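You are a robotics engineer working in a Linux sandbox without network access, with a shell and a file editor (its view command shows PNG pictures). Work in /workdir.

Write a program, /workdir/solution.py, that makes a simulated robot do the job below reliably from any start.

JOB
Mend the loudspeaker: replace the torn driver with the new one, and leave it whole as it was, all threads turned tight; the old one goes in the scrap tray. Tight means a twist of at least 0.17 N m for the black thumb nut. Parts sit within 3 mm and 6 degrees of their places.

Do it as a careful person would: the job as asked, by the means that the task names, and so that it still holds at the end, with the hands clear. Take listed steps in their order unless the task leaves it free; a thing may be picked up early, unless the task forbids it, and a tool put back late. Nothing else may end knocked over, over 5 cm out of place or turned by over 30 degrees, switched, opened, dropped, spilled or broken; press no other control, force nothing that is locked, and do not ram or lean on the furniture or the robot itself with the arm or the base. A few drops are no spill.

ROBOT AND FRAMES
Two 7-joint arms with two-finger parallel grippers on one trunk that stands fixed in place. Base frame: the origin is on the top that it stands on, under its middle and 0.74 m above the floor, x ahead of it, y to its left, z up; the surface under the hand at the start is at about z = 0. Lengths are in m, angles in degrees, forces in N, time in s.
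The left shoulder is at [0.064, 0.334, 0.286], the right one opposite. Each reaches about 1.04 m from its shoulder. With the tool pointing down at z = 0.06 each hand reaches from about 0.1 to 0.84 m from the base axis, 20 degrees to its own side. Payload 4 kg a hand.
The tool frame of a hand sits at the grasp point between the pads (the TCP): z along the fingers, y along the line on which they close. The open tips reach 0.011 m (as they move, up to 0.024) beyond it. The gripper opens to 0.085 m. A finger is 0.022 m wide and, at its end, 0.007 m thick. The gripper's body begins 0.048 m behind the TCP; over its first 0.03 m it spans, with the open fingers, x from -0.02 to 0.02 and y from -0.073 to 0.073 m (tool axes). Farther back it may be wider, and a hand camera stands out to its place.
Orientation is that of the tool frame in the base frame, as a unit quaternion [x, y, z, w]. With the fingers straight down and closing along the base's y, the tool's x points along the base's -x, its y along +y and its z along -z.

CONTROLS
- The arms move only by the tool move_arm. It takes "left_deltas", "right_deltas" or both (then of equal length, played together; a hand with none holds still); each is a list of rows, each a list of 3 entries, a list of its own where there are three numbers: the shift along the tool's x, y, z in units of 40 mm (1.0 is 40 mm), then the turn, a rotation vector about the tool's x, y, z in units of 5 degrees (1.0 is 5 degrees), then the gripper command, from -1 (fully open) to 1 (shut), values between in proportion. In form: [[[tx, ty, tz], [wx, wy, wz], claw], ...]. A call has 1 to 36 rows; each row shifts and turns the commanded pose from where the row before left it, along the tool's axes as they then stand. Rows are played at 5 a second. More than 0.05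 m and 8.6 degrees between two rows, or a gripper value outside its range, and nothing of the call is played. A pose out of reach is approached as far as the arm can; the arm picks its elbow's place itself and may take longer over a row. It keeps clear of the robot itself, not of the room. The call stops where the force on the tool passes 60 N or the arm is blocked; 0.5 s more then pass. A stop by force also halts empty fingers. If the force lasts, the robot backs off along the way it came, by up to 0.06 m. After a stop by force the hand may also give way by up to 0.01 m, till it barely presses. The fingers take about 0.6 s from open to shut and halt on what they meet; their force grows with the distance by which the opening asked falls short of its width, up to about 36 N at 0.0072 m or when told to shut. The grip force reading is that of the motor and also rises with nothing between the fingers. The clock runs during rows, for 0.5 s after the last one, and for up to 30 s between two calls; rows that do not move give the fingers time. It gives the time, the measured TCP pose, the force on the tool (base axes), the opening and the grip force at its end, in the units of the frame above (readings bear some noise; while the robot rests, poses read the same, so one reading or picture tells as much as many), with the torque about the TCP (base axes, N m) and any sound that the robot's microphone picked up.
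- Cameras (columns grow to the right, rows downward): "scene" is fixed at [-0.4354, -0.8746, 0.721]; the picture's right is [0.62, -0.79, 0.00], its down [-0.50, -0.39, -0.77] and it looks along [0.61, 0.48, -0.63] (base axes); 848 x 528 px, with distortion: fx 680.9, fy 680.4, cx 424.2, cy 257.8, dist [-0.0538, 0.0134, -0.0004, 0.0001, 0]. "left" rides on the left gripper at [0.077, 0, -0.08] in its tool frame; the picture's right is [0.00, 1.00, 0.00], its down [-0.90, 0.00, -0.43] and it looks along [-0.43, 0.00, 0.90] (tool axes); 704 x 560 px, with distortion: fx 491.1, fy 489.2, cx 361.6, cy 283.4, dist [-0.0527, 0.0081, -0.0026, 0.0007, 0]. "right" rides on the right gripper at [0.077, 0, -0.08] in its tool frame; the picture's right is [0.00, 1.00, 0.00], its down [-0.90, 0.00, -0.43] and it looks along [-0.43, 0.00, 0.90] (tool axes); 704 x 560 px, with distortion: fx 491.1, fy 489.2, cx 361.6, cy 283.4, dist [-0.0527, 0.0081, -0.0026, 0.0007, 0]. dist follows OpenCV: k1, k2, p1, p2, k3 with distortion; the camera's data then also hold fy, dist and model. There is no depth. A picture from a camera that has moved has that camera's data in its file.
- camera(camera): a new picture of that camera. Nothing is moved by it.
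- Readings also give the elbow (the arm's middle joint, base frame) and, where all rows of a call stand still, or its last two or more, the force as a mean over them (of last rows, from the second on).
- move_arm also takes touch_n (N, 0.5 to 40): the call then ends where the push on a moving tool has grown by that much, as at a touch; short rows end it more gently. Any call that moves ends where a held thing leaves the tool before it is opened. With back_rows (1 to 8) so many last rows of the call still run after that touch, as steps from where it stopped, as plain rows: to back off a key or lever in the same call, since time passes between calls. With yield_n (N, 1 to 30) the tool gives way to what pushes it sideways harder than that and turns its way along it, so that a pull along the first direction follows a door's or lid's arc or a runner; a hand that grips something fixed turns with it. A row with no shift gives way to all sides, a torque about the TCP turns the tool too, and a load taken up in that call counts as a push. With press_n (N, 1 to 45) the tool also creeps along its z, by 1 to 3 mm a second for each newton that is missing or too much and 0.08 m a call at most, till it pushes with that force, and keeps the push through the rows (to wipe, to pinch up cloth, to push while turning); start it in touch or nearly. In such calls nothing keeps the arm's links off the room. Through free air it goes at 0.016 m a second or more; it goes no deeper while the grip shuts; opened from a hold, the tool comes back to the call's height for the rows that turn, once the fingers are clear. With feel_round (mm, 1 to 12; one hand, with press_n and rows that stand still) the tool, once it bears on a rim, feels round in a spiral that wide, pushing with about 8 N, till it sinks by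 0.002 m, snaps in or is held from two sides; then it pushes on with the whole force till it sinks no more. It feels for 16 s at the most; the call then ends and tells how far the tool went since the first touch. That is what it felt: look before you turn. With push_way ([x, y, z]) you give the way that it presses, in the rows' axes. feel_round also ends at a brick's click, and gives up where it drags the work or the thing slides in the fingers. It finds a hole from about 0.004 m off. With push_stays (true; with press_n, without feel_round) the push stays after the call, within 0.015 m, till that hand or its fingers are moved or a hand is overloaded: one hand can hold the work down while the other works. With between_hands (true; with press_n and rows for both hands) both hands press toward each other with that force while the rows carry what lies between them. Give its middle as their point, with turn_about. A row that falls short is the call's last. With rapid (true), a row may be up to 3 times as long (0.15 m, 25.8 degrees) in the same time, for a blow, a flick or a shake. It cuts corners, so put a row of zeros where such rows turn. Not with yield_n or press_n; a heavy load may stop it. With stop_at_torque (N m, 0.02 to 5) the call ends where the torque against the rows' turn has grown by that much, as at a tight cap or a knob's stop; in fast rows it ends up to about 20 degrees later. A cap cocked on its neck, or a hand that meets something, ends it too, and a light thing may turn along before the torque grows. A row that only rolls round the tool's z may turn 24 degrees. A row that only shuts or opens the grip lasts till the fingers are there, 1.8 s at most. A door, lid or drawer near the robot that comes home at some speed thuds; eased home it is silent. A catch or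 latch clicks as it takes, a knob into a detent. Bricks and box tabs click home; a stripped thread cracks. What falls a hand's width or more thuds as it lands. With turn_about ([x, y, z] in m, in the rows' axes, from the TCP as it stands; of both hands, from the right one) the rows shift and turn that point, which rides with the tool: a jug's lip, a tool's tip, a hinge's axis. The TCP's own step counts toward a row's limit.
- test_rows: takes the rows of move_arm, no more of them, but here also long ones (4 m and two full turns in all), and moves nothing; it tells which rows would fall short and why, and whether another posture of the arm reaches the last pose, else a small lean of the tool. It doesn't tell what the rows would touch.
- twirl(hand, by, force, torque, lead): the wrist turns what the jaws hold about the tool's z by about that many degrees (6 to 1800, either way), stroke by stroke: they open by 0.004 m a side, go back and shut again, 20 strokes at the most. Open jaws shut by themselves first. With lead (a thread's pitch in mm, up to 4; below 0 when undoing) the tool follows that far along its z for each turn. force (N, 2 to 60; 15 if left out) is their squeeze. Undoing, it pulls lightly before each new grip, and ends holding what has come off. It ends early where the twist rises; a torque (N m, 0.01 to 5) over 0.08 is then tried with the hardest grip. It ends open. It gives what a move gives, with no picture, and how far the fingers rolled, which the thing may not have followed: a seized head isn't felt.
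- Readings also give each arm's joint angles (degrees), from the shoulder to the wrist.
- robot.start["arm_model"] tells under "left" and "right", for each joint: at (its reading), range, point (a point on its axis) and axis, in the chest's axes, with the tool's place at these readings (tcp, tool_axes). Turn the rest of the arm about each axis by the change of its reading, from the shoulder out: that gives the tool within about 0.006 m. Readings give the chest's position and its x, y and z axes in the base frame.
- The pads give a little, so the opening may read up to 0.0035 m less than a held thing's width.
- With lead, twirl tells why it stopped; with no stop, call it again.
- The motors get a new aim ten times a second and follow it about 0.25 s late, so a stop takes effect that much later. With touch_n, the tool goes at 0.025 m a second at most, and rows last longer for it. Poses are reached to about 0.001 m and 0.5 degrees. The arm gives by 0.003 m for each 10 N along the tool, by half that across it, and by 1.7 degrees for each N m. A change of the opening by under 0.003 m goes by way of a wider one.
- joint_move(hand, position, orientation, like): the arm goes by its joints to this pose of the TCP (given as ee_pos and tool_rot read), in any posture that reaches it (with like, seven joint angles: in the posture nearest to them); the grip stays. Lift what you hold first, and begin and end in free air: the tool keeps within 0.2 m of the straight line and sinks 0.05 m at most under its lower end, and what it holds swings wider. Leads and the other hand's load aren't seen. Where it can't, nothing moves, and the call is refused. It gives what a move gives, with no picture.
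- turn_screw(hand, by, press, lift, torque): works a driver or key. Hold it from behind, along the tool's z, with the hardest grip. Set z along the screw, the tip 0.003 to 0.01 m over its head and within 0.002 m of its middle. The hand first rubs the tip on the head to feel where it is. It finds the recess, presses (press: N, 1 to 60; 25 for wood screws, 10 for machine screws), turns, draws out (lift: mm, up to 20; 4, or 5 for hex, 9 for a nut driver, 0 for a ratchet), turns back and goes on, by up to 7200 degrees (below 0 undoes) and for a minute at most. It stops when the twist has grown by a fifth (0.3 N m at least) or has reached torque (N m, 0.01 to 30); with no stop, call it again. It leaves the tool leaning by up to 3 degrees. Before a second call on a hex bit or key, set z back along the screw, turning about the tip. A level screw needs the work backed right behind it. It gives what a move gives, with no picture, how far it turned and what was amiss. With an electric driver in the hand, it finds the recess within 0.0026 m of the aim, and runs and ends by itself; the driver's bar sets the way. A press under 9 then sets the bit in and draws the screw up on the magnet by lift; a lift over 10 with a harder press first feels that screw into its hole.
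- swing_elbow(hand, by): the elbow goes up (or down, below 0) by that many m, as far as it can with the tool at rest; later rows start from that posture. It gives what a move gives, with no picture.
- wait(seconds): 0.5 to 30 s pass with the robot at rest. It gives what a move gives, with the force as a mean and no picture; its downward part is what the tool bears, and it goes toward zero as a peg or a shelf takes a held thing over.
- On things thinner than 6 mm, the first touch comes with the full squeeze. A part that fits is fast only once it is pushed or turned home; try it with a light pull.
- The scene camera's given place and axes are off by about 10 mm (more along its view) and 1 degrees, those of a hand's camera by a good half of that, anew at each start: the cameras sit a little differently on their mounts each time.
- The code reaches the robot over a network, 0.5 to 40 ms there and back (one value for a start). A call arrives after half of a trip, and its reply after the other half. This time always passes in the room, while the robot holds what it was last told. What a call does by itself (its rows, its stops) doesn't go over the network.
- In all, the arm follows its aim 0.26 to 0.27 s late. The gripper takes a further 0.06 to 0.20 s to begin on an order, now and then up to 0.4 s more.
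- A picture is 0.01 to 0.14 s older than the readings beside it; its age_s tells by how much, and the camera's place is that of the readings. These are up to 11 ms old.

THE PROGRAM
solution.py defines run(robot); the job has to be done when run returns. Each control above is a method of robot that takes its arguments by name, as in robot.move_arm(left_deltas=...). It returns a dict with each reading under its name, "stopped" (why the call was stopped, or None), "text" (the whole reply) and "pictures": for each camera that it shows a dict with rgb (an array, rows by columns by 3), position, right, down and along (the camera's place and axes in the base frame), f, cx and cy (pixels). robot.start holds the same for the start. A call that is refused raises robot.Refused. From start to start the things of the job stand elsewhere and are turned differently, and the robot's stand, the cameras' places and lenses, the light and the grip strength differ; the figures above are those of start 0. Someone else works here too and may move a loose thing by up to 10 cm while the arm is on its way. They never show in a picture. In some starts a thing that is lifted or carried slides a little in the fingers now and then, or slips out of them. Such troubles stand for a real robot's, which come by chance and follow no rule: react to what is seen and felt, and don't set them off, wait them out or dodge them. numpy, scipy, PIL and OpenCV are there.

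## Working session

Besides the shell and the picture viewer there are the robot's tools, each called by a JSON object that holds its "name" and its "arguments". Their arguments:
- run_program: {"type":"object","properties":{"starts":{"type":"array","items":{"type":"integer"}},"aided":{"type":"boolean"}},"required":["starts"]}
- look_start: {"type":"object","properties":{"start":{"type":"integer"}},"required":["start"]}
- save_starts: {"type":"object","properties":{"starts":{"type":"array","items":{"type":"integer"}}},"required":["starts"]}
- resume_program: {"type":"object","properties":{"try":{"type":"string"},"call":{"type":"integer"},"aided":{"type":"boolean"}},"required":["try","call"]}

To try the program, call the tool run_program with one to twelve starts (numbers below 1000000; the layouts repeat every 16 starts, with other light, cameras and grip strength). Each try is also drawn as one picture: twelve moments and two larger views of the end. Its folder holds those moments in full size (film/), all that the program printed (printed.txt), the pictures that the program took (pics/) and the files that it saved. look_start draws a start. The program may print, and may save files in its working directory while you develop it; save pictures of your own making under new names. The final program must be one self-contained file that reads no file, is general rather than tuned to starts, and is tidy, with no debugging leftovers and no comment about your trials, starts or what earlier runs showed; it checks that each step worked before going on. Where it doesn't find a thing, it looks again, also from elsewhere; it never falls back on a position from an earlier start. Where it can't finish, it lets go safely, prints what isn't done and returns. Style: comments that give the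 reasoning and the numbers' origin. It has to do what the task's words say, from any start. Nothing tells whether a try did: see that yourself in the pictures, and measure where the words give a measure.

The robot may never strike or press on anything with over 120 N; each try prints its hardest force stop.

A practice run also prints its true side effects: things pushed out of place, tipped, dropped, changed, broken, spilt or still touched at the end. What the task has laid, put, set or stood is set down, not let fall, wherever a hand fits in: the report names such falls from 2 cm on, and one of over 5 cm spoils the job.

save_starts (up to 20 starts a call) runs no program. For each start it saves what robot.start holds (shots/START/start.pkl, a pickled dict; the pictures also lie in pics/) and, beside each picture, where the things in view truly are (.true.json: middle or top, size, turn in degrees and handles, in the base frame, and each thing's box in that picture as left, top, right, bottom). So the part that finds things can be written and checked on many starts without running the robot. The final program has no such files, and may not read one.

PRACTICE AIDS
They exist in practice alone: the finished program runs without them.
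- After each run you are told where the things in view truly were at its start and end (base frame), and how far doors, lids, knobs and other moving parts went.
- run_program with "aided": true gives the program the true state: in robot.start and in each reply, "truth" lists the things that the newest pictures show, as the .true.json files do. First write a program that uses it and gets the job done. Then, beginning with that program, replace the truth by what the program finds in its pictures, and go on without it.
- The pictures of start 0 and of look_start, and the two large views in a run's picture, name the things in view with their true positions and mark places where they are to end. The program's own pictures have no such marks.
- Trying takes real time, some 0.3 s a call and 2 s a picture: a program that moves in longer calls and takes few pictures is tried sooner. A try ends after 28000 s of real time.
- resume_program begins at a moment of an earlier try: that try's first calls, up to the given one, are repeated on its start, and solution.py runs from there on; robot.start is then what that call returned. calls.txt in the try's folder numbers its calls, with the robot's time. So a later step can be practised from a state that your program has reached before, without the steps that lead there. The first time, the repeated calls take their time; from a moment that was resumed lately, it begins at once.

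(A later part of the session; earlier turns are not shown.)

```bash
cd /workdir && cat dev/src/d_bench.py dev/src/e_pilot.py
```

```text
# ---------------------------------------------------------------- what is known of the table

CELL, LEVEL = 0.01, 0.035
CORNER = np.array([-0.6, -1.1])
CELLS = block(*[np.arange(count) * CELL + start for count, start in zip((165, 220), CORNER)], 0).reshape(165, 220, 3)
LEVELS = 8       # 0.28 in all; the leaflet, which is the tallest thing, is 0.265 high
HIGH = 0.33      # at this height of the TCP the hand and its load pass over everything
PROBES = np.concatenate([circle(radius, 0, at) for radius in (0.08, 0.12, 0.16, 0.2, 0.25)
                         for at in (*COLUMNS.values(), (0, 0))])


def from_post(points, at, radius, top):
    return np.maximum(length(points[..., :2] - at[:2]) - radius, points[..., 2] - top)


def from_edges(points, pose, half):
    return (np.abs((points[..., :2] - pose[:2]) @ spin(pose[2])[:2, :2]) - half).max(-1)


def from_pole(points):
    """The pole between the arms leans back by 15 degrees."""
    lean = np.clip(points[..., 2] - 0.08, 0, 0.8) * np.tan(np.radians(15))
    return np.hypot(points[..., 0] + lean, points[..., 1]) - 0.025


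def from_stands(points):
    """Distance to the arms' columns, and to the pole with its foot and bracket."""
    return np.min([*(from_post(points, at, 0.047, 0.34) for at in COLUMNS.values()),
                   from_pole(points), from_post(points, np.zeros(2), 0.047, 0.07),
                   np.maximum(from_edges(points, np.array([-0.03, 0, 0]), (0.095, 0.033)), points[..., 2] - 0.12)], 0)


STANDS = [drum(0.05, 0, 0.07), block((-0.125, 0.065), (-0.035, 0.035), (0.07, 0.12)),
          np.r_[circle(0.028, 0.08), circle(0.028, 0.88, (-0.214, 0))]]    # as pictures show them


def signed_distance(inside):
    return CELL * (ndimage.distance_transform_edt(inside) - ndimage.distance_transform_edt(~inside))


def cell_of(points):
    index = np.clip(np.rint((points[..., :2] - CORNER) / CELL).astype(int), 0, np.array(CELLS.shape[:2]) - 1)
    return index[..., 0], index[..., 1]


class Bench:
    """Where the things of the job are, and a map of the rest: the space that a camera has
    looked through onto bare table is empty, and all other space is suspect."""

    def __init__(self, open_spots):
        self.nuts = [Part(f"nut {k + 1}", NUT, np.r_[stud, NUT.seat]) for k, stud in enumerate(STUDS)]
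        self.grille = Part("the grille", GRILLE, UP * GRILLE.seat)
        self.ring = Part("the spacer ring", RING, UP * RING.seat)
        self.torn = Part("the torn driver", DRIVER, UP * DRIVER.seat)
        self.new = Part("the new driver", DRIVER, UP * DRIVER.seat, mounted=False)
        self.parts = [*self.nuts, self.grille, self.ring, self.torn, self.new]
        self.cabinet = self.tray = None    # each (x, y, yaw)
        self.open_spots = open_spots       # places that are known to be clear of the wall
        self.empty = np.zeros((LEVELS, *CELLS.shape[:2]), bool)
        self.covered = np.ones(CELLS.shape[:2], bool)    # as the steepest look at a cell had it
        self.steepest = np.zeros(CELLS.shape[:2])
        self.shunned = []                  # spots that turned out not to be bare
        self.refresh()

    def in_cabinet(self, socket):
        return np.r_[self.cabinet[:2], 0] + spin(self.cabinet[2]) @ socket

    def set_cabinet(self, pose):
        self.cabinet = pose
        for part in self.parts:
            if part.mounted:
                part.foot, part.yaw = self.in_cabinet(part.socket), pose[2]

    def ground(self, points):
        """The height at which a loose part would rest."""
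        return (CABINET_TOP * (from_edges(points, self.cabinet, CABINET_HALF) < 0)
                + TRAY_FLOOR * (from_edges(points, self.tray, TRAY_HALF) < 0))

    def loose(self):
        return [part for part in self.parts if not part.mounted and part.foot is not None]

    def carve(self, picture, table):
        """The leaflet is a leaning sheet. A slanting look finds table under it, so the steepest
        one decides; and edge-on it is a mere line, so the table's rim counts only low down."""
        steep = picture.shows(CELLS) * picture.place[2] / length(CELLS - picture.place)
        self.covered = np.where(steep > self.steepest, picture.sample(table, CELLS) == 0, self.covered)
        self.steepest = np.maximum(steep, self.steepest)
        inner = cv2.erode(table.astype(np.uint8), np.ones((15, 15), np.uint8))
        for level in range(LEVELS):
            self.empty[level] |= picture.sample(inner if level else table, CELLS + UP * level * LEVEL) > 0

    def footprints(self, margin):
        """The cells on or beside the things whose shape is known."""
        near = from_stands(CELLS + UP * 0.05) < margin
        if self.cabinet is not None:
            near |= from_edges(CELLS, self.cabinet, CABINET_HALF + 0.014) < margin
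        if self.tray is not None:
            near |= from_edges(CELLS, self.tray, TRAY_HALF) < margin
        for part in self.loose():
            near |= from_post(CELLS, part.foot, part.kind.radius, 1) < margin
        return near

    def refresh(self):
        """Work out, level by level, how far each cell is from suspect space."""
        known = self.footprints(0.025)
        # What covers a patch 0.1 wide is none of the parts, nor its shadow.
        covered = (self.covered | ndimage.binary_closing(self.covered)) & ~known
        self.large = covered & (signed_distance(signed_distance(covered) > 0.05) > -0.08)
        self.bare = ndimage.binary_opening(ndimage.binary_closing(self.empty[0]) & ~self.large, iterations=2)
        # Over all things only the wall is in the way, and it lies beyond the table's edge.
        # A hand, which is 0.08 wide each way, fits where it started and over the job's things,
        # and an arm is mounted with room for its shoulder to turn.
        roomy = [*self.open_spots, *(part.foot for part in self.loose()), *[self.tray] * (self.tray is not None)]
        room = [circle(radius, 0, at[:2], 12)[:, :2]
                for radius, places in ((0.08, roomy), (0.13, COLUMNS.values())) for at in places]
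        if self.cabinet is not None:
            patches, _ = ndimage.label(self.bare | known)
            self.bare &= patches == patches[cell_of(self.cabinet)]
            room += [circle(0.18, 0, self.cabinet[:2], 12)[:, :2], CELLS[self.bare][:, :2]]
        corners = np.stack(cell_of(np.concatenate(room))[::-1], 1).astype(np.int32)
        room = cv2.fillConvexPoly(np.zeros(CELLS.shape[:2], np.uint8), cv2.convexHull(corners), 1) > 0
        # Small things don't overhang, so what is empty low down is empty higher up as well.
        clear = ndimage.binary_closing(np.logical_or.accumulate(self.empty | known, 0), np.ones((1, 3, 3)), 2)
        clear[:, self.large] = False
        clear[1:] |= self.empty[1:]
        self.leeway = np.array([signed_distance(level & room) for level in [*clear, room]])

    def suspicion(self, points):
        """How near some points come to suspect space: 0 at 2 cm from it, 1 at 3 cm within."""
        level = np.clip((points[..., 2] / LEVEL).astype(int), 0, LEVELS)
        return np.maximum(0.02 - self.leeway[(level, *cell_of(points))].min(-1), 0) / 0.05

    def gaps(self, points, but):
        """For each known thing but one, how far the points are from it."""
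        yield points[..., 2]
        if self.cabinet is not None:
            yield np.maximum(from_edges(points, self.cabinet, CABINET_HALF + 0.002), points[..., 2] - CABINET_TOP)
            yield from_post(points, self.in_cabinet(np.array([0, -0.06, 0])), 0.028, 0.045)    # terminals
            # A stud is thin enough to pass between the hand's points, so it is taken larger.
            for stud in STUDS:
                yield from_post(points, self.in_cabinet(np.r_[stud, 0]), 0.006, STUD_TOP + 0.008)
        if self.tray is not None:
            # Its wall is taken thicker outwards, or fingers might pinch it with what lies inside.
            yield np.maximum(np.abs(from_edges(points, self.tray, TRAY_HALF - 0.0015)) - 0.0055,
                             points[..., 2] - TRAY_RIM)
        for part in self.parts:
            # Ring and driver lie within the studs, and the fingers go round them.
            if part is not but and part.foot is not None and (not part.mounted or part.kind in (NUT, GRILLE)):
                radius = GRILLE.width / 2 if part.kind is GRILLE and part.mounted else part.kind.radius
                yield from_post(points, part.foot, radius, part.foot[2] + part.kind.height)

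    def room(self, points):
        """How far points are from where the wall may be."""
        return self.leeway[LEVELS][cell_of(points)]

    def beyond(self, poses):
        """How far the hand stands out of the room that is known to be clear of the wall."""
        points = placed(np.concatenate(hand_pieces(FULL_OPENING)), np.array(poses))
        return np.maximum(-self.room(points).min(1) - 0.015, 0)

    def walled(self, links):
        """The cost of elbow and wrist being near where the wall may be. They are 0.07 and 0.05
        in radius, and the elbow drifts by up to 0.07."""
        return ((np.maximum((0.14, 0.08) - self.room(links[:, 1:3]), 0) / 0.025) ** 2).sum(1)

    def daring(self, links):
        """Whether forearm or hand, which lie low if the hand is steep, reach into suspect space."""
        spine = np.concatenate([np.linspace(links[:, k], links[:, k + 1], 8, axis=1) for k in (1, 2)], 1)
        girth = spine[:, :-2, None] + circle(0.05, -0.05, count=6)
        return (self.suspicion(girth).max(1) > 0.5) | (self.room(links[:, 1]) < 0.1)

    def hazard(self, poses, opening, but=None, load=None, venture=0.0):
        """The cost of the hand's nearness to things at each pose, inf where it would touch.
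        load is points, in the tool frame, of what it carries; venture is how far it may be
        beyond the known room if nothing else will do."""
        if not len(poses):
            return np.zeros(0)
        points = placed(np.concatenate(hand_pieces(opening) + ([] if load is None else [load])), poses)
        stands = from_stands(points).min(1)
        cost = np.where(stands > 0.004, 2 * (np.maximum(0.06 - stands, 0) / 0.04) ** 2, np.inf)
        for gap in self.gaps(points, but):
            gap = gap.min(1)
            cost += np.where(gap > 0.0008, (np.maximum(0.02 - gap, 0) / 0.02) ** 2, np.inf)
        beyond = self.beyond(poses)
        suspicion = self.suspicion(points)
        cost += 2 * suspicion + 10 * np.clip(suspicion - 0.6, 0, 1) + 20 * (beyond > 0)
        return np.where(beyond > venture, np.inf, cost)

    def screens(self, eyes, target):
        """For some places of a camera: 0 if cabinet and robot leave target in the clear, and
        up to 1 as they come near to hiding it."""
        points = target + (eyes - target)[:, None] * np.linspace(0.05, 1, 20)[:, None]
        gaps = from_stands(points)
        if self.cabinet is not None and from_edges(target, self.cabinet, CABINET_HALF) > 0:
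            gaps = np.minimum(gaps, np.maximum(from_edges(points, self.cabinet, CABINET_HALF), points[..., 2] - 0.1))
        return np.clip(1 - gaps.min(1) / 0.03, 0, 1)

    def spots(self, kind):
        """Bare places to park a part, and what speaks against each: little room round it, a
        long way from the cabinet, or something unknown in between (the leaflet's far side)."""
        rim = signed_distance(self.bare | self.footprints(0.02))[::2, ::2].ravel() - kind.radius
        room = signed_distance(~self.footprints(0))[::2, ::2].ravel() - kind.radius
        cells = CELLS[::2, ::2].reshape(-1, 3)
        good = self.bare[::2, ::2].ravel() & (rim > 0.015) & (room > 0.025)
        for spot in self.shunned:
            good &= length(cells - spot) > 0.05
        cells, rim, room = cells[good], rim[good], room[good]
        way = np.r_[self.cabinet[:2], 0] - cells
        between = self.leeway[0][cell_of(cells[:, None] + way[:, None] * np.linspace(0, 1, 20)[:, None])].min(1)
        cost = (np.maximum(0.07 - rim, 0) / 0.03 + np.maximum(0.06 - room, 0) / 0.02
                + np.maximum(0.14 - from_stands(cells), 0) / 0.04 + 3 * length(way) + np.maximum(-between, 0) / 0.01)
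        chosen = []
        for index in np.argsort(cost):
            if len(chosen) < 40 and (length(cells[chosen] - cells[index]) > 0.035).all():
                chosen.append(index)
        return cells[chosen], cost[chosen]


# ---------------------------------------------------------------- getting about

def persist(action):
    """Plan and try an action until the robot agrees that its poses are in reach."""
    for _ in range(25):
        try:
            return action()
        except Replan:
            pass
    raise NoWay("no arm gets there")


class Pilot:
    """Takes the hands from place to place, clear of the things and of each other."""

    def __init__(self, robot):
        self.robot = robot
        self.arms = [Arm(robot, side) for side in COLUMNS]
        self.busy = None    # the arm that moved last
        self.bench = Bench([arm.place[:2] for arm in self.arms]
                           + [np.array(robot.start["pictures"]["scene"]["position"][:2])])

    def other(self, arm):
        return self.arms[arm is self.arms[0]]

    def cost(self, arm, poses, opening, **options):
        """What speaks against each pose: the arm's strain, the hand or the elbow being near
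        things, and the arm being near the pole or the other arm's shoulder."""
        cost = arm.strain(poses)
        able = np.isfinite(cost)
        links = arm.links(poses[able])
        apart = length(links[:, 2, :2] - self.other(arm).column)
        cost[able] += (self.bench.hazard(poses[able], opening, **options)
                       + self.bench.walled(links) + (np.maximum(0.25 - apart, 0) / 0.1) ** 2
                       + (np.maximum(0.17 - from_pole(arm.bones(poses[able])).min(1), 0) / 0.06) ** 2)
        steep = np.flatnonzero(able & (np.abs(poses[:, 4]) > STEEP))
        cost[steep[self.bench.daring(arm.links(poses[steep]))]] = np.inf
        return cost

    def crowding(self, arm, poses, others):
        """The cost of an arm's nearness, at each pose, to the other arm at any of its poses."""
        own, theirs = arm.bones(np.array(poses)), self.other(arm).bones(np.array(others))
        gaps = np.min([cKDTree(theirs[:, k]).query(own)[0] - radius for k, radius in enumerate(BALLS)], 0) - BALLS
        return np.where(gaps.min(1) > 0.012, ((np.maximum(0.15 - gaps, 0) / 0.05) ** 2).mean(1), np.inf)

    def route(self, arm, start, goal, others=()):
        """The way up, round the arm's column and down again, no higher than it has to be, and
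        clear of the other arm if that has to stay in some poses."""
        def polar(pose):
            outward = arm.outward(pose)
            return np.r_[length(pose[:2] - arm.column), outward, pose[2], pose[3] - outward, pose[4]]

        apart = length(goal[:3] - start[:3])
        share = np.linspace(0, 1, int(max(apart / 0.025, length(goal[3:] - start[3:]) / 6)) + 2)[:, None]
        # The hand turns in the middle of the way, since there may be little room at its ends.
        # But it does not roll while it is steep.
        tilted = rolled = np.clip(1.5 * share - 0.25, 0, 1)
        if max(start[4], goal[4]) > STEEP:
            rolled = np.clip(2.5 * share - 1.5 * (start[4] > STEEP), 0, 1)
        radius, angle, z, roll, tilt = (polar(start) + np.c_[share, share, share, rolled, tilted]
                                        * (polar(goal) - polar(start))).T
        swell = np.minimum(1.3 * np.sin(np.pi * share[:, 0]), 1)
        load = arm.hold.points() if arm.hold else None
        venture = 1.5 * self.bench.beyond([start, goal]).max()
        best, least = None, np.inf
        # At 0.2 the hand passes over cabinet and nuts. A load is carried as low as it can be.
        for height in (0, *[max(start[2], goal[2])] * bool(arm.hold), 0.2, 0.26, HIGH)[int(apart > 0.03):]:
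            for bulge in (0, 0.06, -0.06, 0.12, -0.12, 0.2, -0.2):
                detour, out = 4 * height + 5 * abs(bulge), radius + bulge * swell
                if detour >= least or out.min() < min(radius.min(), 0.15):
                    continue
                way = arm.within_reach(np.c_[arm.column + out[:, None] * heading(angle),
                                             np.maximum(z, height), roll + angle, tilt])
                hazard = self.bench.hazard(way, arm.width, load=load, venture=venture)
                if others:
                    hazard += self.crowding(arm, way, others)
                if np.isinf(hazard[0]):    # it has to get away from where it is
                    hazard[:np.isfinite(hazard).argmax()] = 5
                cost = hazard + 0.3 * np.minimum(arm.strain(way), 20) + self.bench.walled(arm.links(way))
                if detour + (cost.max() + cost.mean()) / 2 < least:
                    best, least = [*way, way[-1], goal], detour + (cost.max() + cost.mean()) / 2
        if best is None:
            arm.refuse([goal], "no way is clear")
        return [best[0], *best]    # the doubled poses keep the arm from cutting the corners

    def drive(self, arm, way, onward=()):
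        """Go along a way, if it and the poses that are to follow are in reach."""
        legs = [leg for leg in (way, list(onward)) if leg]
        rows = [(leg[k], leg[-1]) for leg in legs
                for k in np.unique(np.linspace(0, len(leg) - 1, 36 // len(legs)).astype(int))]
        short = arm.first_short([pose for pose, _ in rows])
        if short is not None:
            arm.refuse(rows[short], "the robot would fall short")
        arm.trust = 1.0    # a small error in the aim's axes adds up over a long way
        beyond = self.bench.beyond(way)
        sure = np.r_[beyond > beyond[0] + 0.005, True].argmax()    # the rest is gone by touch
        # The arm picks its elbow's place itself. Where a wall may be near, it is watched closely.
        stage = 10 if self.bench.room(arm.links(np.array(way))[:, 1]).min() < 0.25 else sure
        try:
            for first in range(0, sure, stage):
                arm.move(*way[:sure][first:first + stage])
                arm.raise_elbow(0.04 if self.bench.room(arm.elbow) < 0.15 else 0.1)
            # Loads and scatter make up 4 N at the most.
            if length(arm.force) > 10 or (way[sure:] and arm.play(arm.steps(way[sure:], 0.002), touch_n=4)):
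                raise Trouble(f"the {arm.side} hand touches something")
        except Dropped:
            raise
        except Trouble:
            arm.blocked.append(way[-1])
            arm.resync()
            arm.raise_elbow(0.04)
            gone = length(np.array(way)[:, :3] - arm.place).argmin()
            arm.move(*way[gone::-1][:6], step=0.005)
            raise

    def make_room(self, arm, poses):
        """Take the other arm aside if these poses come near it; False if it finds no place."""
        idle = self.other(arm)
        angle, radius, z = block(np.arange(-120, 121, 10), (0.24, 0.31, 0.38, 0.46, 0.55), (HIGH, 0.42)).T
        stands = np.r_[[idle.pose], idle.standing(radius, angle, z)]
        crowding = self.crowding(idle, stands, poses)
        if crowding[0] < 0.2:
            return True
        cost = self.cost(idle, stands, idle.width, venture=0 if idle.blocked else 0.12)
        cost = 0.5 * cost + 2 * crowding + 0.3 * idle.effort(stands)
        cost[0] = min(cost[0], 2 * crowding[0] + 3) - 0.5
        for index in np.argsort(cost)[:25]:
            if cost[index] < cost[0]:
                with suppress(Replan):
                    self.drive(idle, self.route(idle, idle.pose, stands[index], [arm.pose]))
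                    return True
        return np.isfinite(cost[0])

    def folded(self, arm):
        """A pose close by in which the upper arm stands upright."""
        poses = arm.standing(FOREARM, arm.outward(arm.pose) + np.arange(-60, 61, 15), SHOULDER_Z + UPPER_ARM - HAND)
        return poses[(self.cost(arm, poses, arm.width, venture=0.12) + arm.effort(poses)).argmin()]

    def travel(self, arm, goal, onward=()):
        """Go to goal, with the other arm out of the way of that and of the poses to follow."""
        # Working close to its column, an arm may end up with two joints half a turn round,
        # near their ends. From there much is out of its reach.
        if abs(arm.joints[2]) > 100 and length(goal[:3] - arm.pose[:3]) > 0.08:
            with suppress(Replan, self.robot.Refused):
                self.go(arm, self.folded(arm))
                arm.untwist()
        self.go(arm, goal, onward)

    def go(self, arm, goal, onward=()):
        def drive_to(pose, then=()):
            self.drive(arm, self.route(arm, arm.pose, pose, [self.other(arm).pose]), then)

        def has_room():
            return self.make_room(arm, [*self.route(arm, arm.pose, goal)[3:], *onward])
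        if not has_room():
            with suppress(Replan):    # this arm may itself be what bars the other's way
                drive_to(self.folded(arm))
            if not has_room():
                arm.refuse([goal], "the other arm is in the way")
        drive_to(goal, onward)
        self.busy = arm

    def rise(self, arm, z):
        """Go straight up to height z, or as far as the arm reaches."""
        if arm.pose[2] < z:
            arm.move(arm.within_reach(raised(arm.pose, z - arm.pose[2])[None])[0], step=0.02)
```

```bash
cd /workdir && cat dev/src/f_scout.py
```

```text
# ---------------------------------------------------------------- finding things

def camera_poses(target, yaws, tilts, distances, sides=0):
    """Tool poses that show target at some distances, and some focal lengths to the side. It is
    held a little above the picture's middle, clear of the fingers."""
    yaw, tilt, distance, side = np.stack(np.meshgrid(yaws, tilts, distances, sides), -1).reshape(-1, 4).T
    sight = np.c_[side, np.full(len(side), -0.06), np.ones(len(side))] * distance[:, None]
    return poses_with(CAMERA + sight @ CAMERA_AXES.T, target, yaw, tilt), np.c_[distance, side]


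class Scout(Pilot):
    """Finds the things of the job in the cameras' pictures, and finds them again."""

    def hide_arms(self, picture, pieces):
        """The links' shapes are rough, so what has a colour within them is not hidden."""
        picture.hidden |= picture.cover(pieces + STANDS) & ~(picture.wood | picture.red | picture.yellow)

    def look(self, arm):
        """A hand camera's picture, with the robot and what the hand holds left out."""
        picture = Picture(self.robot.camera(camera=arm.side)["pictures"][arm.side], arm.mount)
        arm.read_camera(picture.data)
        picture.hidden |= picture.cover([piece @ arm.axes.T + arm.place for piece in hand_pieces(arm.width)[:4]])
        if arm.hold:
            self.see_hold(arm, picture)
        self.hide_arms(picture, arm.covers()[:1] + self.other(arm).covers())
        return picture

    def hints(self, thing):
        """Where the scene camera, which is good to a few cm, sees something like it."""
        picture = Picture(self.robot.camera(camera="scene")["pictures"]["scene"])
        self.hide_arms(picture, [piece for arm in self.arms for piece in arm.covers()])
        tone = table_tone([picture], PROBES)
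        if tone is None:
            return []
        table, middle = picture.table(tone), np.array([0.15, 0])
        if thing is self.bench.new:
            return yellow_cones(picture, table, middle, 0.85)[:3]
        outline, colour, period = (BOX, picture.wood, 90) if thing is BOX else (TRAY, picture.red, 180)
        return [pose[:2] for _, pose in find_boxes(picture, outline, colour, table, middle, 0.85, period)[:3]]

    def view(self, target, distances, close=False, unlike=()):
        """Take a hand's camera to where it sees target well, and from another side than some
        earlier pictures; returns the arm and its picture."""
        poses, sights = camera_poses(target, np.arange(-180, 180, 15), (-15, 0, 12, 25, 35), distances)
        eyes = placed(CAMERA[None], poses)[:, 0]
        against = 8 * self.bench.screens(eyes, target) - poses[:, 4] / 25 + 15 * sights[:, 0]
        for picture in unlike:    # lines of sight 35 degrees apart give a good depth
            apart = length((eyes - target) / sights[:, :1] - (picture.place - target) / length(picture.place - target))
            against += 10 * np.maximum(1 - apart / 0.6, 0)
        # No look is worth going where the hand might touch something. A lost part may stand
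        # on the grille, 0.14 high.
        clear = self.bench.suspicion(placed(np.concatenate(hand_pieces(FULL_OPENING)), poses)) == 0
        against[poses[:, 2] < np.where(clear & close, 0.18, HIGH)] = np.inf
        arms = [arm for arm in self.arms if arm.hold] or [arm for arm in self.arms if arm.mount.any() or not close]

        def go():
            options = []
            for arm in arms:
                own = arm.unwound(poses)
                # A change of arms takes time; the first to work is the one that is nearer.
                change = 4 * (arm is not self.busy) if self.busy else 20 * length(target[:2] - arm.column)
                rolled = ((own[:, 3] - arm.outward(own)) / 150) ** 2    # which makes the elbow drift
                cost = self.cost(arm, own, arm.width) + arm.effort(own) + against + change + rolled
                options.append((cost.min(), arm, own[cost.argmin()]))
            cost, arm, pose = min(options, key=lambda option: option[0])
            if np.isinf(cost):
                raise NoWay("no camera gets there")
            self.travel(arm, pose)
            return arm, self.look(arm)
        return persist(go)

    def roam(self, spots):
        """Pictures from high above some spots, each with its bare table, which goes on the map."""
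        for spot in spots:
            target = np.r_[spot[:2], 0]
            cell = cell_of(target)
            if from_stands(target) < 0.02 or (self.bench.steepest[cell] > 0.8 and self.bench.leeway[0][cell] < -0.08):
                continue
            try:
                arm, picture = self.view(target, (0.44, 0.48, 0.54))
            except NoWay:
                continue
            if arm.tone is None:
                probes = [circle(radius, 0, spot[:2]) for radius in (0.1, 0.14, 0.18)]
                arm.tone = table_tone([picture], np.concatenate([PROBES, *probes]))
            if arm.tone is not None:
                table = picture.table(arm.tone)
                self.bench.carve(picture, table)
                yield picture, table

    def search(self, thing, last):
        """Pictures of ever more places where a thing may be: where it was, where the scene
        camera hints at it, and all round the cabinet (or the robot, if that isn't known)."""
        def spots():
            if last is not None:
                yield last
            hints = self.hints(thing) if thing in (BOX, TRAY, self.bench.new) else []
            yield from hints
            for spot in hints[:1] if last is None else [last]:
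                yield from circle(0.12, 0, spot[:2], 4)
            if self.bench.cabinet is None:
                for arm in self.arms:
                    yield from arm.column + 0.22 * heading(arm.outward(arm.pose) + np.array([0, 55, -55, -110, 110]))
            else:
                for radius, count in ((0.2, 6), (0.38, 10)):
                    yield from circle(radius, 0, self.bench.cabinet[:2], count)
        return self.roam(spots())

    def see_cabinet(self, picture):
        pose, share = fit([picture], [BOX], upright_at(0), self.bench.cabinet, (0.01, 0.01, 5))
        if share > 0.55:
            self.bench.set_cabinet(pose)
        return share > 0.55

    def see_tray(self, picture):
        pose, share = fit([picture], [TRAY], upright_at(0), self.bench.tray, (0.01, 0.01, 5))
        if share > 0.55:
            self.bench.tray = pose
        return share > 0.55

    def see_part(self, picture, part):
        foot, yaw, share = fit_part(picture, part.kind, part.foot, part.yaw)
        if share > FITS:
            part.foot, part.yaw = foot, yaw
        return share > FITS

    def see_hold(self, arm, picture):
        """Measure how the part sits in the fingers, and keep it out of the rest of the picture."""
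        hold = arm.hold
        if not arm.grips(hold.kind):
            raise Dropped(f"{hold.part.name} is not in the fingers")
        hold.sure = not hold.kind.lean and fit_hold(picture, hold, arm.axes, arm.place)
        picture.hidden |= picture.cover(hold.kind.placed(arm.axes @ hold.axes(), arm.place + arm.axes @ hold.foot))

    def find_cabinet(self):
        bench = self.bench
        for picture, table in self.search(BOX, bench.cabinet):
            for _, guess in find_boxes(picture, BOX, picture.wood, table, picture.place, 0.5, 90):
                # The camera may still be 1 cm off its given place, so the height is left open.
                pose, share = fit([picture], [BOX], upright_at(0), np.r_[guess, 0], (0.01, 0.01, 8, 0.008))
                # The box looks the same from four sides; only one has no wood where the studs are.
                feet = np.concatenate([circle(0.001, CABINET_TOP + 0.002, stud, 6) for stud in STUDS])
                wood = [picture.sample(picture.wood, feet @ spin(pose[2] + turn).T + pose[[0, 1, 3]], 0.5).mean()
                        for turn in (0, 90, 180, 270)]
                if share > 0.55 and abs(pose[3]) < 0.025 and np.diff(np.sort(wood))[0] > 0.2:
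                    bench.set_cabinet(pose[:3] + (0, 0, 90 * np.argmin(wood)))
                    bench.refresh()
                    return
        raise Trouble("the cabinet is not to be seen")

    def spot_tray(self, picture, table):
        for _, guess in find_boxes(picture, TRAY, picture.red, table, picture.place, 0.5, 180):
            pose, share = fit([picture], [TRAY], upright_at(0), np.r_[guess, 0], (0.01, 0.01, 8, 0.008))
            if share > 0.55 and abs(pose[3]) < 0.025:
                self.bench.tray = pose[:3]
                return True
        return False

    def find_tray(self):
        if not any(self.spot_tray(*seen) for seen in self.search(TRAY, self.bench.tray)):
            raise Trouble("the scrap tray is not to be seen")
        self.bench.refresh()

    def traces(self, picture, table, part):
        """The pixels that may be a lost part's. What else looks like it is hidden."""
        bench, kind = self.bench, part.kind.upright
        alike = [TERMINALS @ spin(bench.cabinet[2]).T + bench.in_cabinet(np.zeros(3))]
        for other in bench.parts:
            if other.foot is not None and (other.kind is NUT or not other.mounted):
                alike += other.kind.placed(spin(other.yaw), other.foot)
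        if kind is RING:
            alike.append(TRAY.pieces[0] @ spin(bench.tray[2]).T + np.r_[bench.tray[:2], 0])
        picture.hidden |= picture.cover(alike)
        traces = picture.red if kind is RING else ~(table | picture.wood | picture.red)
        if kind in (NUT, DRIVER):    # lit from above, black is hardly darker than the table
            span = int(2 * kind.width * picture.focal[0] / picture.place[2])
            traces = np.clip(picture.darkness(span) / 0.3 - 0.3, picture.yellow, 1) * ~(picture.wood | picture.red)
        return traces * (picture.hidden == 0)

    def likely(self, picture, table, part, near, reach):
        """Spots where the part may be, each after a score that is over 0.7 for most true ones."""
        bench, kind = self.bench, part.kind.upright
        if not part.handled:
            return [(1 - length(spot[:2] - near[:2]) / 2, spot) for spot in yellow_cones(picture, table, near, reach)]
        traces, covered = self.traces(picture, table, part), ndimage.binary_erosion(bench.large, iterations=2)
        cabinet = np.r_[BOX.pieces[0], drum(GRILLE.radius, 0, 0.11)] @ spin(bench.cabinet[2]).T
        ours = table | picture.red | (picture.cover([cabinet + bench.in_cabinet(np.zeros(3))]) > 0)

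        def around(image, points):
            return picture.sample(image, points[..., None, :] + circle(kind.radius + 0.02, 0, count=12), 0.6).mean(-1)

        def allowed(z, points):    # at the rim of floor or leaflet, half of what lies round is not plain
            rests = (np.abs(bench.ground(points) - z) < 0.01) & ~covered[cell_of(points)]
            return rests * np.clip(around(ours | picture.wood, points) / 0.3 - 1.6, 0, 1)

        def score(spot):    # the dark gap to the table next door has edges like a part's
            middle = spot + UP * kind.height / 2
            return tumbles([picture], kind, middle, [kind.lies])[0][0] - 0.4 * max(0.8 - around(ours, middle), 0)
        # A ring, seen edge-on, fills a quarter of its patch.
        spots = [np.r_[spot, z] for z in (0, CABINET_TOP) for spot in seeds(
            picture, traces, z + kind.height / 2, 1.1 * kind.width, near, reach, 0.2, partial(allowed, z))]
        return [(score(spot), spot) for spot in spots]

    def examine(self, part, spot):
        """Look closely at a spot; True if the part is there. One that has been handled may rest
        anyhow and on anything, which takes pictures from three sides to tell."""
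        bench, kind, pictures, traces = self.bench, part.kind.upright, [], []
        for _ in range(3 if part.handled else 1):
            arm, picture = self.view(spot + UP * 0.02, (0.2, 0.24, 0.28, 0.32, 0.36, 0.44, 0.5), True, pictures)
            table = picture.smooth if arm.tone is None else picture.table(arm.tone)
            if bench.screens(picture.place[None], spot + UP * 0.02) > 0:
                picture.hidden |= picture.wood
            pictures.append(picture)
            traces.append(self.traces(picture, table, part) if part.handled else None)

        def merit(rest):    # driver and ring have nearly the same outline upside down, but not the same height
            return rest[2] - min(25 * abs(rest[0][2] - bench.ground(rest[0])), 0.1) - (rest[0][2] < -0.004)
        if part.handled:
            rests = [rest for point in (spot + UP * kind.height / 2, *sightings(pictures, traces, kind.width, spot))
                     for rest in fit_fallen(pictures, kind, point)]
        else:
            rests = [(*fit_part(picture, kind, guess), kind)
                     for guess in [*yellow_cones(picture, table, spot, 0.025)[:1], spot]]
        best = max(rests, key=merit, default=None)
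        if best is None or merit(best) < FITS:
            return False
        (part.foot, yaw, _, part.kind), part.examined = best, part.handled
        part.yaw += wrap(yaw - part.yaw, part.kind.period)
        if abs(part.foot[2] - bench.ground(part.foot)) < 0.003:
            part.foot[2] = bench.ground(part.foot)
        offset = part.foot - bench.in_cabinet(part.socket)
        part.mounted = part.kind is kind and length(offset[:2]) < 0.003 and offset[2] < 0.003
        bench.set_cabinet(bench.cabinet)
        return True

    def find_part(self, part, near):
        """Find a part that isn't where it was thought to be."""
        part.lose(near)
        leads, tried = [(0.69, near)] * (part.handled and near[2] <= TRAY_FLOOR), []    # it may still be there
        for count, (picture, table) in enumerate(self.search(part, near)):
            self.bench.refresh()
            leads += self.likely(picture, table, part, picture.place if near is None else near, 0.4)
            # The longer the search goes on, the fainter a lead that is worth a close look.
            fresh = (spot for score, spot in sorted(leads, key=lambda lead: -lead[0])
                     if score > 0.7 - 0.02 * count and all(length(spot - other) > 0.02 for other in tried))
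            for spot in islice(fresh, 2):
                tried.append(spot)
                with suppress(NoWay):
                    if self.examine(part, spot):
                        return self.bench.refresh()
        raise Trouble(f"{part.name} is not to be seen")

    def calibrate(self, arm):
        """Find the camera's true seat, which is some 6 mm and 0.6 degrees from the given one:
        look at the grille's holes from very different places, and make the views agree."""
        grille = self.bench.grille
        poses, sights = camera_poses(grille.foot + UP * GRILLE.height, np.arange(-180, 180, 15),
                                     (-12, 0, 15, 30), (0.14, 0.22), (-0.25, 0, 0.25))
        poses = arm.unwound(poses)
        cost = self.cost(arm, poses, arm.width)
        good = cost < cost.min() + 3
        poses, traits = poses[good], np.c_[poses[:, 3:] / (70, 30), sights / (0.06, 0.5)][good]
        chosen = [cost[good].argmin()] if good.any() else []
        while 0 < len(chosen) < 8:
            chosen.append(length(traits[:, None] - traits[chosen]).min(1).argmax())
        views = []
        for pose in sorted(poses[chosen], key=lambda pose: pose[3] * np.sign(poses[:, 3].mean() - arm.pose[3])):
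            try:
                self.travel(arm, pose)
            except Replan:
                continue
            picture = self.look(arm)
            match = match_dots(picture, spin(grille.yaw), grille.foot, 0.035)
            if match is not None:
                views.append((picture, *match[2:]))
        if len(views) < 5:
            raise Trouble(f"the {arm.side} camera has too few views of the grille")
        leeway = np.r_[np.full(3, 0.006), np.full(3, 0.01), 0.02, 0.02, 10]
        guess = np.r_[np.zeros(6), grille.foot[:2], grille.yaw]

        def errors(scaled):
            values, misses = guess + scaled * leeway, [scaled]
            axes, foot = upright_at(grille.foot[2])(values[6:])
            for picture, points, pixels in views:
                picture.remount(values[:6])
                misses.append((picture.pixel(points @ axes.T + foot) - pixels).ravel())
            return np.concatenate(misses)

        best = least_squares(errors, np.zeros(9), loss="soft_l1", f_scale=0.5)
        if best.fun.std() > 1:    # px; a third of that is usual
            raise Trouble("the grille moved while it was looked at")
        arm.mount = (best.x * leeway)[:6]

    def survey(self):
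        """Find cabinet, tray and new driver, and the bare table between them."""
        bench = self.bench
        self.find_cabinet()
        if not self.busy.mount.any():
            self.calibrate(self.busy)
        driver = []
        for picture, table in self.roam([bench.cabinet, *circle(0.2, 0, bench.cabinet[:2], 6)]):
            self.see_cabinet(picture)
            if bench.tray is None:
                self.spot_tray(picture, table)
            driver += self.likely(picture, table, bench.new, bench.cabinet, 0.5)
            bench.refresh()
        if bench.tray is None:
            self.find_tray()
        self.find_part(bench.new, driver[0][1] if driver else None)
```

```bash
cd /workdir && sed -n 1,260p dev/src/g_job.py
```

```text
# ---------------------------------------------------------------- the job

ON_TABLE, IN_TRAY, IN_PLACE = "on the table", "in the scrap tray", "in its place"
YAWS = np.arange(0, 360, 5)
TILTS = (0, 6, -6, 12, -12, 18, -18, 24, -24, 30, -30, 36, -36)
SWINGS = (*TILTS, 42, -42, 48, -48, 54, -54, 60, 66, 72)    # any more, and the hand lies on the table
# The wrist's torque is read to about 0.01 N m, and free turning takes up to 0.02 of it.
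ASKED, TIGHT = 0.17, 0.22
SHORTEST = 30    # stroke that is worth making


class Job(Scout):

    # ---- planning

    def grips_at(self, arm, hold, feet, yaws):
        """The hand's poses with a part's foot at feet, and what speaks against each."""
        poses = arm.unwound(hold.poses(feet, yaws))
        cost = self.cost(arm, raised(poses, hold.sunk), hold.kind.width + SPARE, but=hold.part)
        return poses, cost + 0.3 * arm.strain(hold.hover(poses, np.atleast_2d(feet)[0]))

    def goals(self, part, where):
        """Places for a part's foot, and what speaks against each."""
        if where is ON_TABLE:
            return self.bench.spots(part.kind.upright)
        foot = np.r_[self.bench.tray[:2], TRAY_FLOOR] if where is IN_TRAY else self.bench.in_cabinet(part.socket)
        return foot[None], np.zeros(1)

    def best_placing(self, arm, hold, goals, yaws):
        """The cost, the pose and the foot of the best way to set a part down."""
        if not len(goals[0]):
            return np.inf, None, None
        feet, yaw = np.repeat(goals[0], len(yaws), 0), np.tile(yaws, len(goals[0]))
        poses, cost = self.grips_at(arm, hold, feet, yaw)
        cost += np.repeat(goals[1], len(yaws))
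        if hold.kind.lean >= hold.kind.lies and not feet[:, 2].any():    # it is yet to be swung from there
            lying = replace(hold.part, kind=hold.kind)
            cost += np.min([self.grips_at(arm, Hold.planned(lying, tilt, turn), feet, yaw + hold.turn - turn)[1]
                            for tilt, turn in zip((-48, 66) if hold.kind.flange else (-30, 36), (0, 180))], 0)
        return cost.min(), poses[cost.argmin()], feet[cost.argmin()]

    def plan_pick(self, part, where, choices):
        """The best arm and grip to take a part somewhere, of choices (arm, tilt). Returns the
        arm, the hold, the pose that takes it, and the pose, the foot and the kind it ends as."""
        if part.kind.lean:
            return self.plan_righting(part, where)
        goals, best, least = self.goals(part, where), None, np.inf
        for arm, tilt in choices:
            hold = Hold.planned(part, tilt)
            takes, cost = self.grips_at(arm, hold, part.foot, YAWS)
            cost += 1.5 * (arm is not self.busy) + 0.3 * arm.effort(takes)
            if cost.min() >= least:
                continue
            if part.kind is GRILLE and where is IN_PLACE:    # it goes back the way round it was
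                puts, more = self.grips_at(arm, hold, goals[0][0], YAWS + self.bench.cabinet[2] - part.yaw)
                cost += more
                put, foot = puts[cost.argmin()], goals[0][0]
            else:
                more, put, foot = self.best_placing(arm, hold, goals, YAWS[::4] if where is ON_TABLE else YAWS)
                cost += more
            if cost.min() < least:
                best, least = (arm, hold, takes[cost.argmin()], put, foot, part.kind), cost.min()
        if best is None:
            raise NoWay(f"no grip brings {part.name} {where}")
        return best

    def plan_righting(self, part, where):
        """The same for a fallen part, which is gripped across its axis and swung upright. If there
        is little room for that, it is first moved as it lies; as such it also goes into the tray."""
        kind, goals = part.kind, self.goals(part, where)
        ends, best, least = [*kind.nearer_upright(), kind], None, 80    # which allows a few shifts
        shift = (25 if kind.flange else 8) + 30 * part.shifts    # a grille's swing is steep anywhere
        prices = [(shift if end is kind else end.lean / 30) * (where is ON_TABLE) for end in ends]
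        for tilt, arm, turn in product(SWINGS, self.arms, (0, 180)):
            hold = Hold.planned(part, tilt, turn)
            takes, cost = self.grips_at(arm, hold, part.foot, part.yaw - turn + np.arange(0, 360, kind.period))
            take, cost = takes[cost.argmin()], cost.min() + 1.5 * (arm is not self.busy)
            if kind.period == 120 and tilt * heading(turn)[0] > -20:    # the fingers would meet the grille's lugs
                continue
            for after, price in zip(map(hold.swung, ends), prices):
                if min(SWINGS) <= after.tilt <= max(SWINGS) and cost + price < least:
                    more, put, foot = self.best_placing(arm, after, goals, YAWS[::4])
                    if cost + price + more < least:
                        best, least = (arm, hold, take, put, foot, after.kind), cost + price + more
        if best is None:
            raise NoWay(f"no grip gets hold of {part.name} as it lies")
        return best

    def plan_turning(self, nut, choices):
        """The arm, the hold, the yaws and the easiest of them, for strokes that are long and
        easy. In strokes of over 192 degrees the arm swings its elbow far out to help the wrist."""
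        seat, best, least = self.bench.in_cabinet(nut.socket), None, np.inf
        for arm, tilt in choices:
            hold = Hold.planned(nut, tilt)
            yaws = bearing(seat[:2] - arm.column) + np.arange(-20, 21) * ROW_TURN
            cost = self.grips_at(arm, hold, seat, yaws)[1] + abs(tilt) / 4 + 0.5 * (arm is not self.busy)
            if not nut.mounted and not arm.hold:
                cost += self.grips_at(arm, hold, nut.foot, YAWS[::2])[1].min()
            for rows in range(6, 25):
                worst = np.lib.stride_tricks.sliding_window_view(cost, rows + 1).max(1) + 80 / rows
                if worst.min() < least:
                    span = slice(worst.argmin(), worst.argmin() + rows + 1)
                    best, least = (arm, hold, yaws[span], yaws[span][cost[span].argmin()]), worst.min()
        if best is None:
            raise NoWay(f"no hand can turn {nut.name}")
        return best

    def stroke_ends(self, arm, hold, yaws):
        """The least and the greatest of some yaws that the robot says a hand at a nut gets to."""
        foot, ends = hold.part.foot, []
        self.make_room(arm, list(hold.poses(foot, yaws)))
        for side in (yaws[yaws < arm.pose[3] - 1][::-1], yaws[yaws > arm.pose[3] + 1]):
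            side = np.r_[arm.pose[3], side]
            for poses in (hold.poses(foot, side), hold.hover(hold.poses(foot, side), foot)):
                crowded = np.flatnonzero(np.isinf(self.crowding(arm, poses, [self.other(arm).pose])))
                for short in (arm.first_short(poses), *crowded[:1]):
                    if short is not None:
                        side = side[:max(short - 1, 1)]
            ends.append(side[-1])
        return ends

    def turning_choices(self):
        return [(arm, tilt) for tilt in (0, 5, -5, 10, -10) for arm in self.arms]

    def ready(self, arm):
        """An arm's camera is measured before the arm first works. Then the plan is made anew."""
        if not arm.mount.any():
            self.calibrate(arm)
            raise Replan("the arm has been elsewhere meanwhile")

    # ---- taking and setting down

    def close_in(self, arm, hold, yaw):
        """From above a part, look at it and bring the open fingers round it."""
        part, kind = hold.part, hold.kind
        arm.grip(kind.width + SPARE)
        picture = self.look(arm)
        if part.mounted and not self.see_cabinet(picture):
            self.find_cabinet()
            raise Replan("the cabinet was moved")
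        # A nut on its stud is best placed by the cabinet, whose long edges fit to 0.1 mm. So
        # is any other part that sits in it too crooked to be recognised. A fallen part may be
        # hidden from here.
        if not (part.mounted and kind is NUT or self.see_part(picture, part) or part.mounted or part.examined):
            self.find_part(part, part.foot)
            raise Replan(f"{part.name} was moved")
        if kind.lean:
            yaw += wrap(part.yaw - hold.turn - yaw, kind.period)
        pose = arm.unwound(hold.poses(part.foot, yaw))[0]
        arm.move(raised(pose, arm.pose[2] - pose[2]))
        arm.move(raised(pose, kind.height - hold.lowest() + 0.005), step=0.02)
        part.handled = True
        if arm.creep(pose[2]):
            arm.blocked.append(pose)
            raise Trouble(f"the fingers met something beside {part.name}")

    def shut(self, arm, part):
        arm.grip(0)
        if not arm.grips(part.kind):
            part.lose(part.foot)
            raise Trouble(f"the fingers shut to {arm.width:.3f} on {part.name}")

    def draw_out(self, arm, kind, z):
        """Lift a gripped part to where the hand is at height z; False if it holds fast, and then
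        the hand is back where it was. The cabinet tips at a pull of 4 N on a stud, and lifts at
        8 N in its middle, where a driver's 1.5 N come on top."""
        pose, force = arm.pose, 2.5 if kind is NUT else 5.5
        stuck = arm.creep(min(pose[2] + 0.004, z), 0.0006, force) or arm.creep(z, 0.0012, force + 0.5)
        if stuck:
            arm.move(pose, step=0.002)
        return not stuck

    def take_up(self, arm, hold):
        """Lift the gripped part; False if it holds fast."""
        part, kind, pose = hold.part, hold.kind, arm.pose
        foot = (part.foot - arm.place) @ arm.axes * (1, 0, 1)    # the fingers centre it
        arm.hold = Hold(part, kind, foot, hold.tilt, part.yaw - arm.measured()[3] if kind is GRILLE else hold.turn)
        if part.mounted and not self.draw_out(arm, kind, pose[2] + kind.entry - kind.seat + 0.004):
            arm.hold = None
            return False
        above = hold.hover(pose, part.foot)
        part.lose(part.foot)
        self.bench.refresh()
        arm.move(above, step=0.01)
        self.look(arm)
        return True

    def locate(self, part):
        """Find a part if it was lost, and stand it up if it has fallen over and is no scrap."""
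        for _ in range(6):
            if part.foot is None and not self.holder(part):
                self.find_part(part, part.last)
            if not part.kind.lean or part is self.bench.torn:
                return
            self.put(self.holder(part) or self.pick(part, ON_TABLE, []), ON_TABLE)
        raise Trouble(f"{part.name} does not stand up")

    def pick(self, part, where, choices):
        def go():
            if part.kind.lean and where is IN_PLACE:
                raise Trouble(f"{part.name} has fallen over")
            arm, hold, take, put, foot, end = self.plan_pick(part, where, choices)
            self.ready(arm)
            above = hold.hover(take, part.foot)
            self.travel(arm, above, [take, *self.route(arm, above, hold.hover(put, foot)), put])
            self.close_in(arm, hold, take[3])
            return arm, hold, end
        arm, hold, end = persist(go)
        self.shut(arm, part)
        if not self.take_up(arm, hold):
            raise Trouble(f"{part.name} is stuck")
        part.shifts = part.shifts + 1 if end.lean and end is part.kind else 0
        if end is not part.kind:
            arm.hold, part.kind = arm.hold.swung(end), end
        return arm

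    def aim(self, arm, where, foot, yaw):
        """Look at the held part and at its goal; returns the foot and the yaw for it now."""
        bench, hold, picture = self.bench, arm.hold, self.look(arm)
        if where is ON_TABLE:
            patch = np.concatenate([circle(share * hold.kind.radius, 0, foot[:2]) for share in (0.4, 0.8, 1.2)])
            odd = picture.red | picture.wood | picture.yellow | (picture.darkness(151) > 0.45)
            if hold.sure and picture.sample(odd, patch).mean() > 0.1:
                bench.shunned.append(foot)
                raise Replan("something is on that spot")
            return foot, yaw
        # The finger ends clear what lies under them by 3 mm, but by only 1.7 round the ring.
        if where is IN_PLACE and (not hold.sure or hold.sunk > (0.0015 if hold.kind is RING else 0.0023)):
            raise NoWay(f"{hold.part.name} has slid in the fingers")
        if not (self.see_tray if where is IN_TRAY else self.see_cabinet)(picture):
            (self.find_tray if where is IN_TRAY else self.find_cabinet)()
            raise Replan("the goal was moved")
        if hold.kind is GRILLE:
            yaw = bench.cabinet[2] - hold.turn
        return self.goals(hold.part, where)[0][0], yaw

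    def seat(self, arm, foot, yaw):
        """Lower the held part into its place in the cabinet; returns where its foot is."""
        hold, kind = arm.hold, arm.hold.kind
        depth = kind.entry - kind.seat
        for count in range(6):
            arm.move(raised(arm.unwound(hold.poses(foot, yaw))[0], depth + 0.005), step=0.015)
            foot, yaw = self.aim(arm, IN_PLACE, foot, yaw)
            pose = arm.unwound(hold.poses(foot, yaw))[0]
            arm.move(raised(pose, depth + 0.003))
            # A part that catches stays too high by half of depth or more, or by 7 mm.
            enough = pose[2] + min(depth / 3, 0.003)
            if not arm.creep(pose[2] - 0.006):
                raise Trouble(f"nothing bears {hold.part.name} in its place")
            # The arm lands within 1 mm, which is often too much for a nut but seldom for the rest.
            if arm.place[2] > enough and (kind is NUT or count > 1):
                arm.feel_round()
            if arm.place[2] < enough or not self.draw_out(arm, kind, pose[2] + depth + 0.004):
                return foot
        raise Trouble(f"{hold.part.name} will not go in")

    def lower(self, arm, where, yaws=YAWS):
        """Carry the held part to its goal and lower it till it rests there; returns its foot."""
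        hold = arm.hold
```

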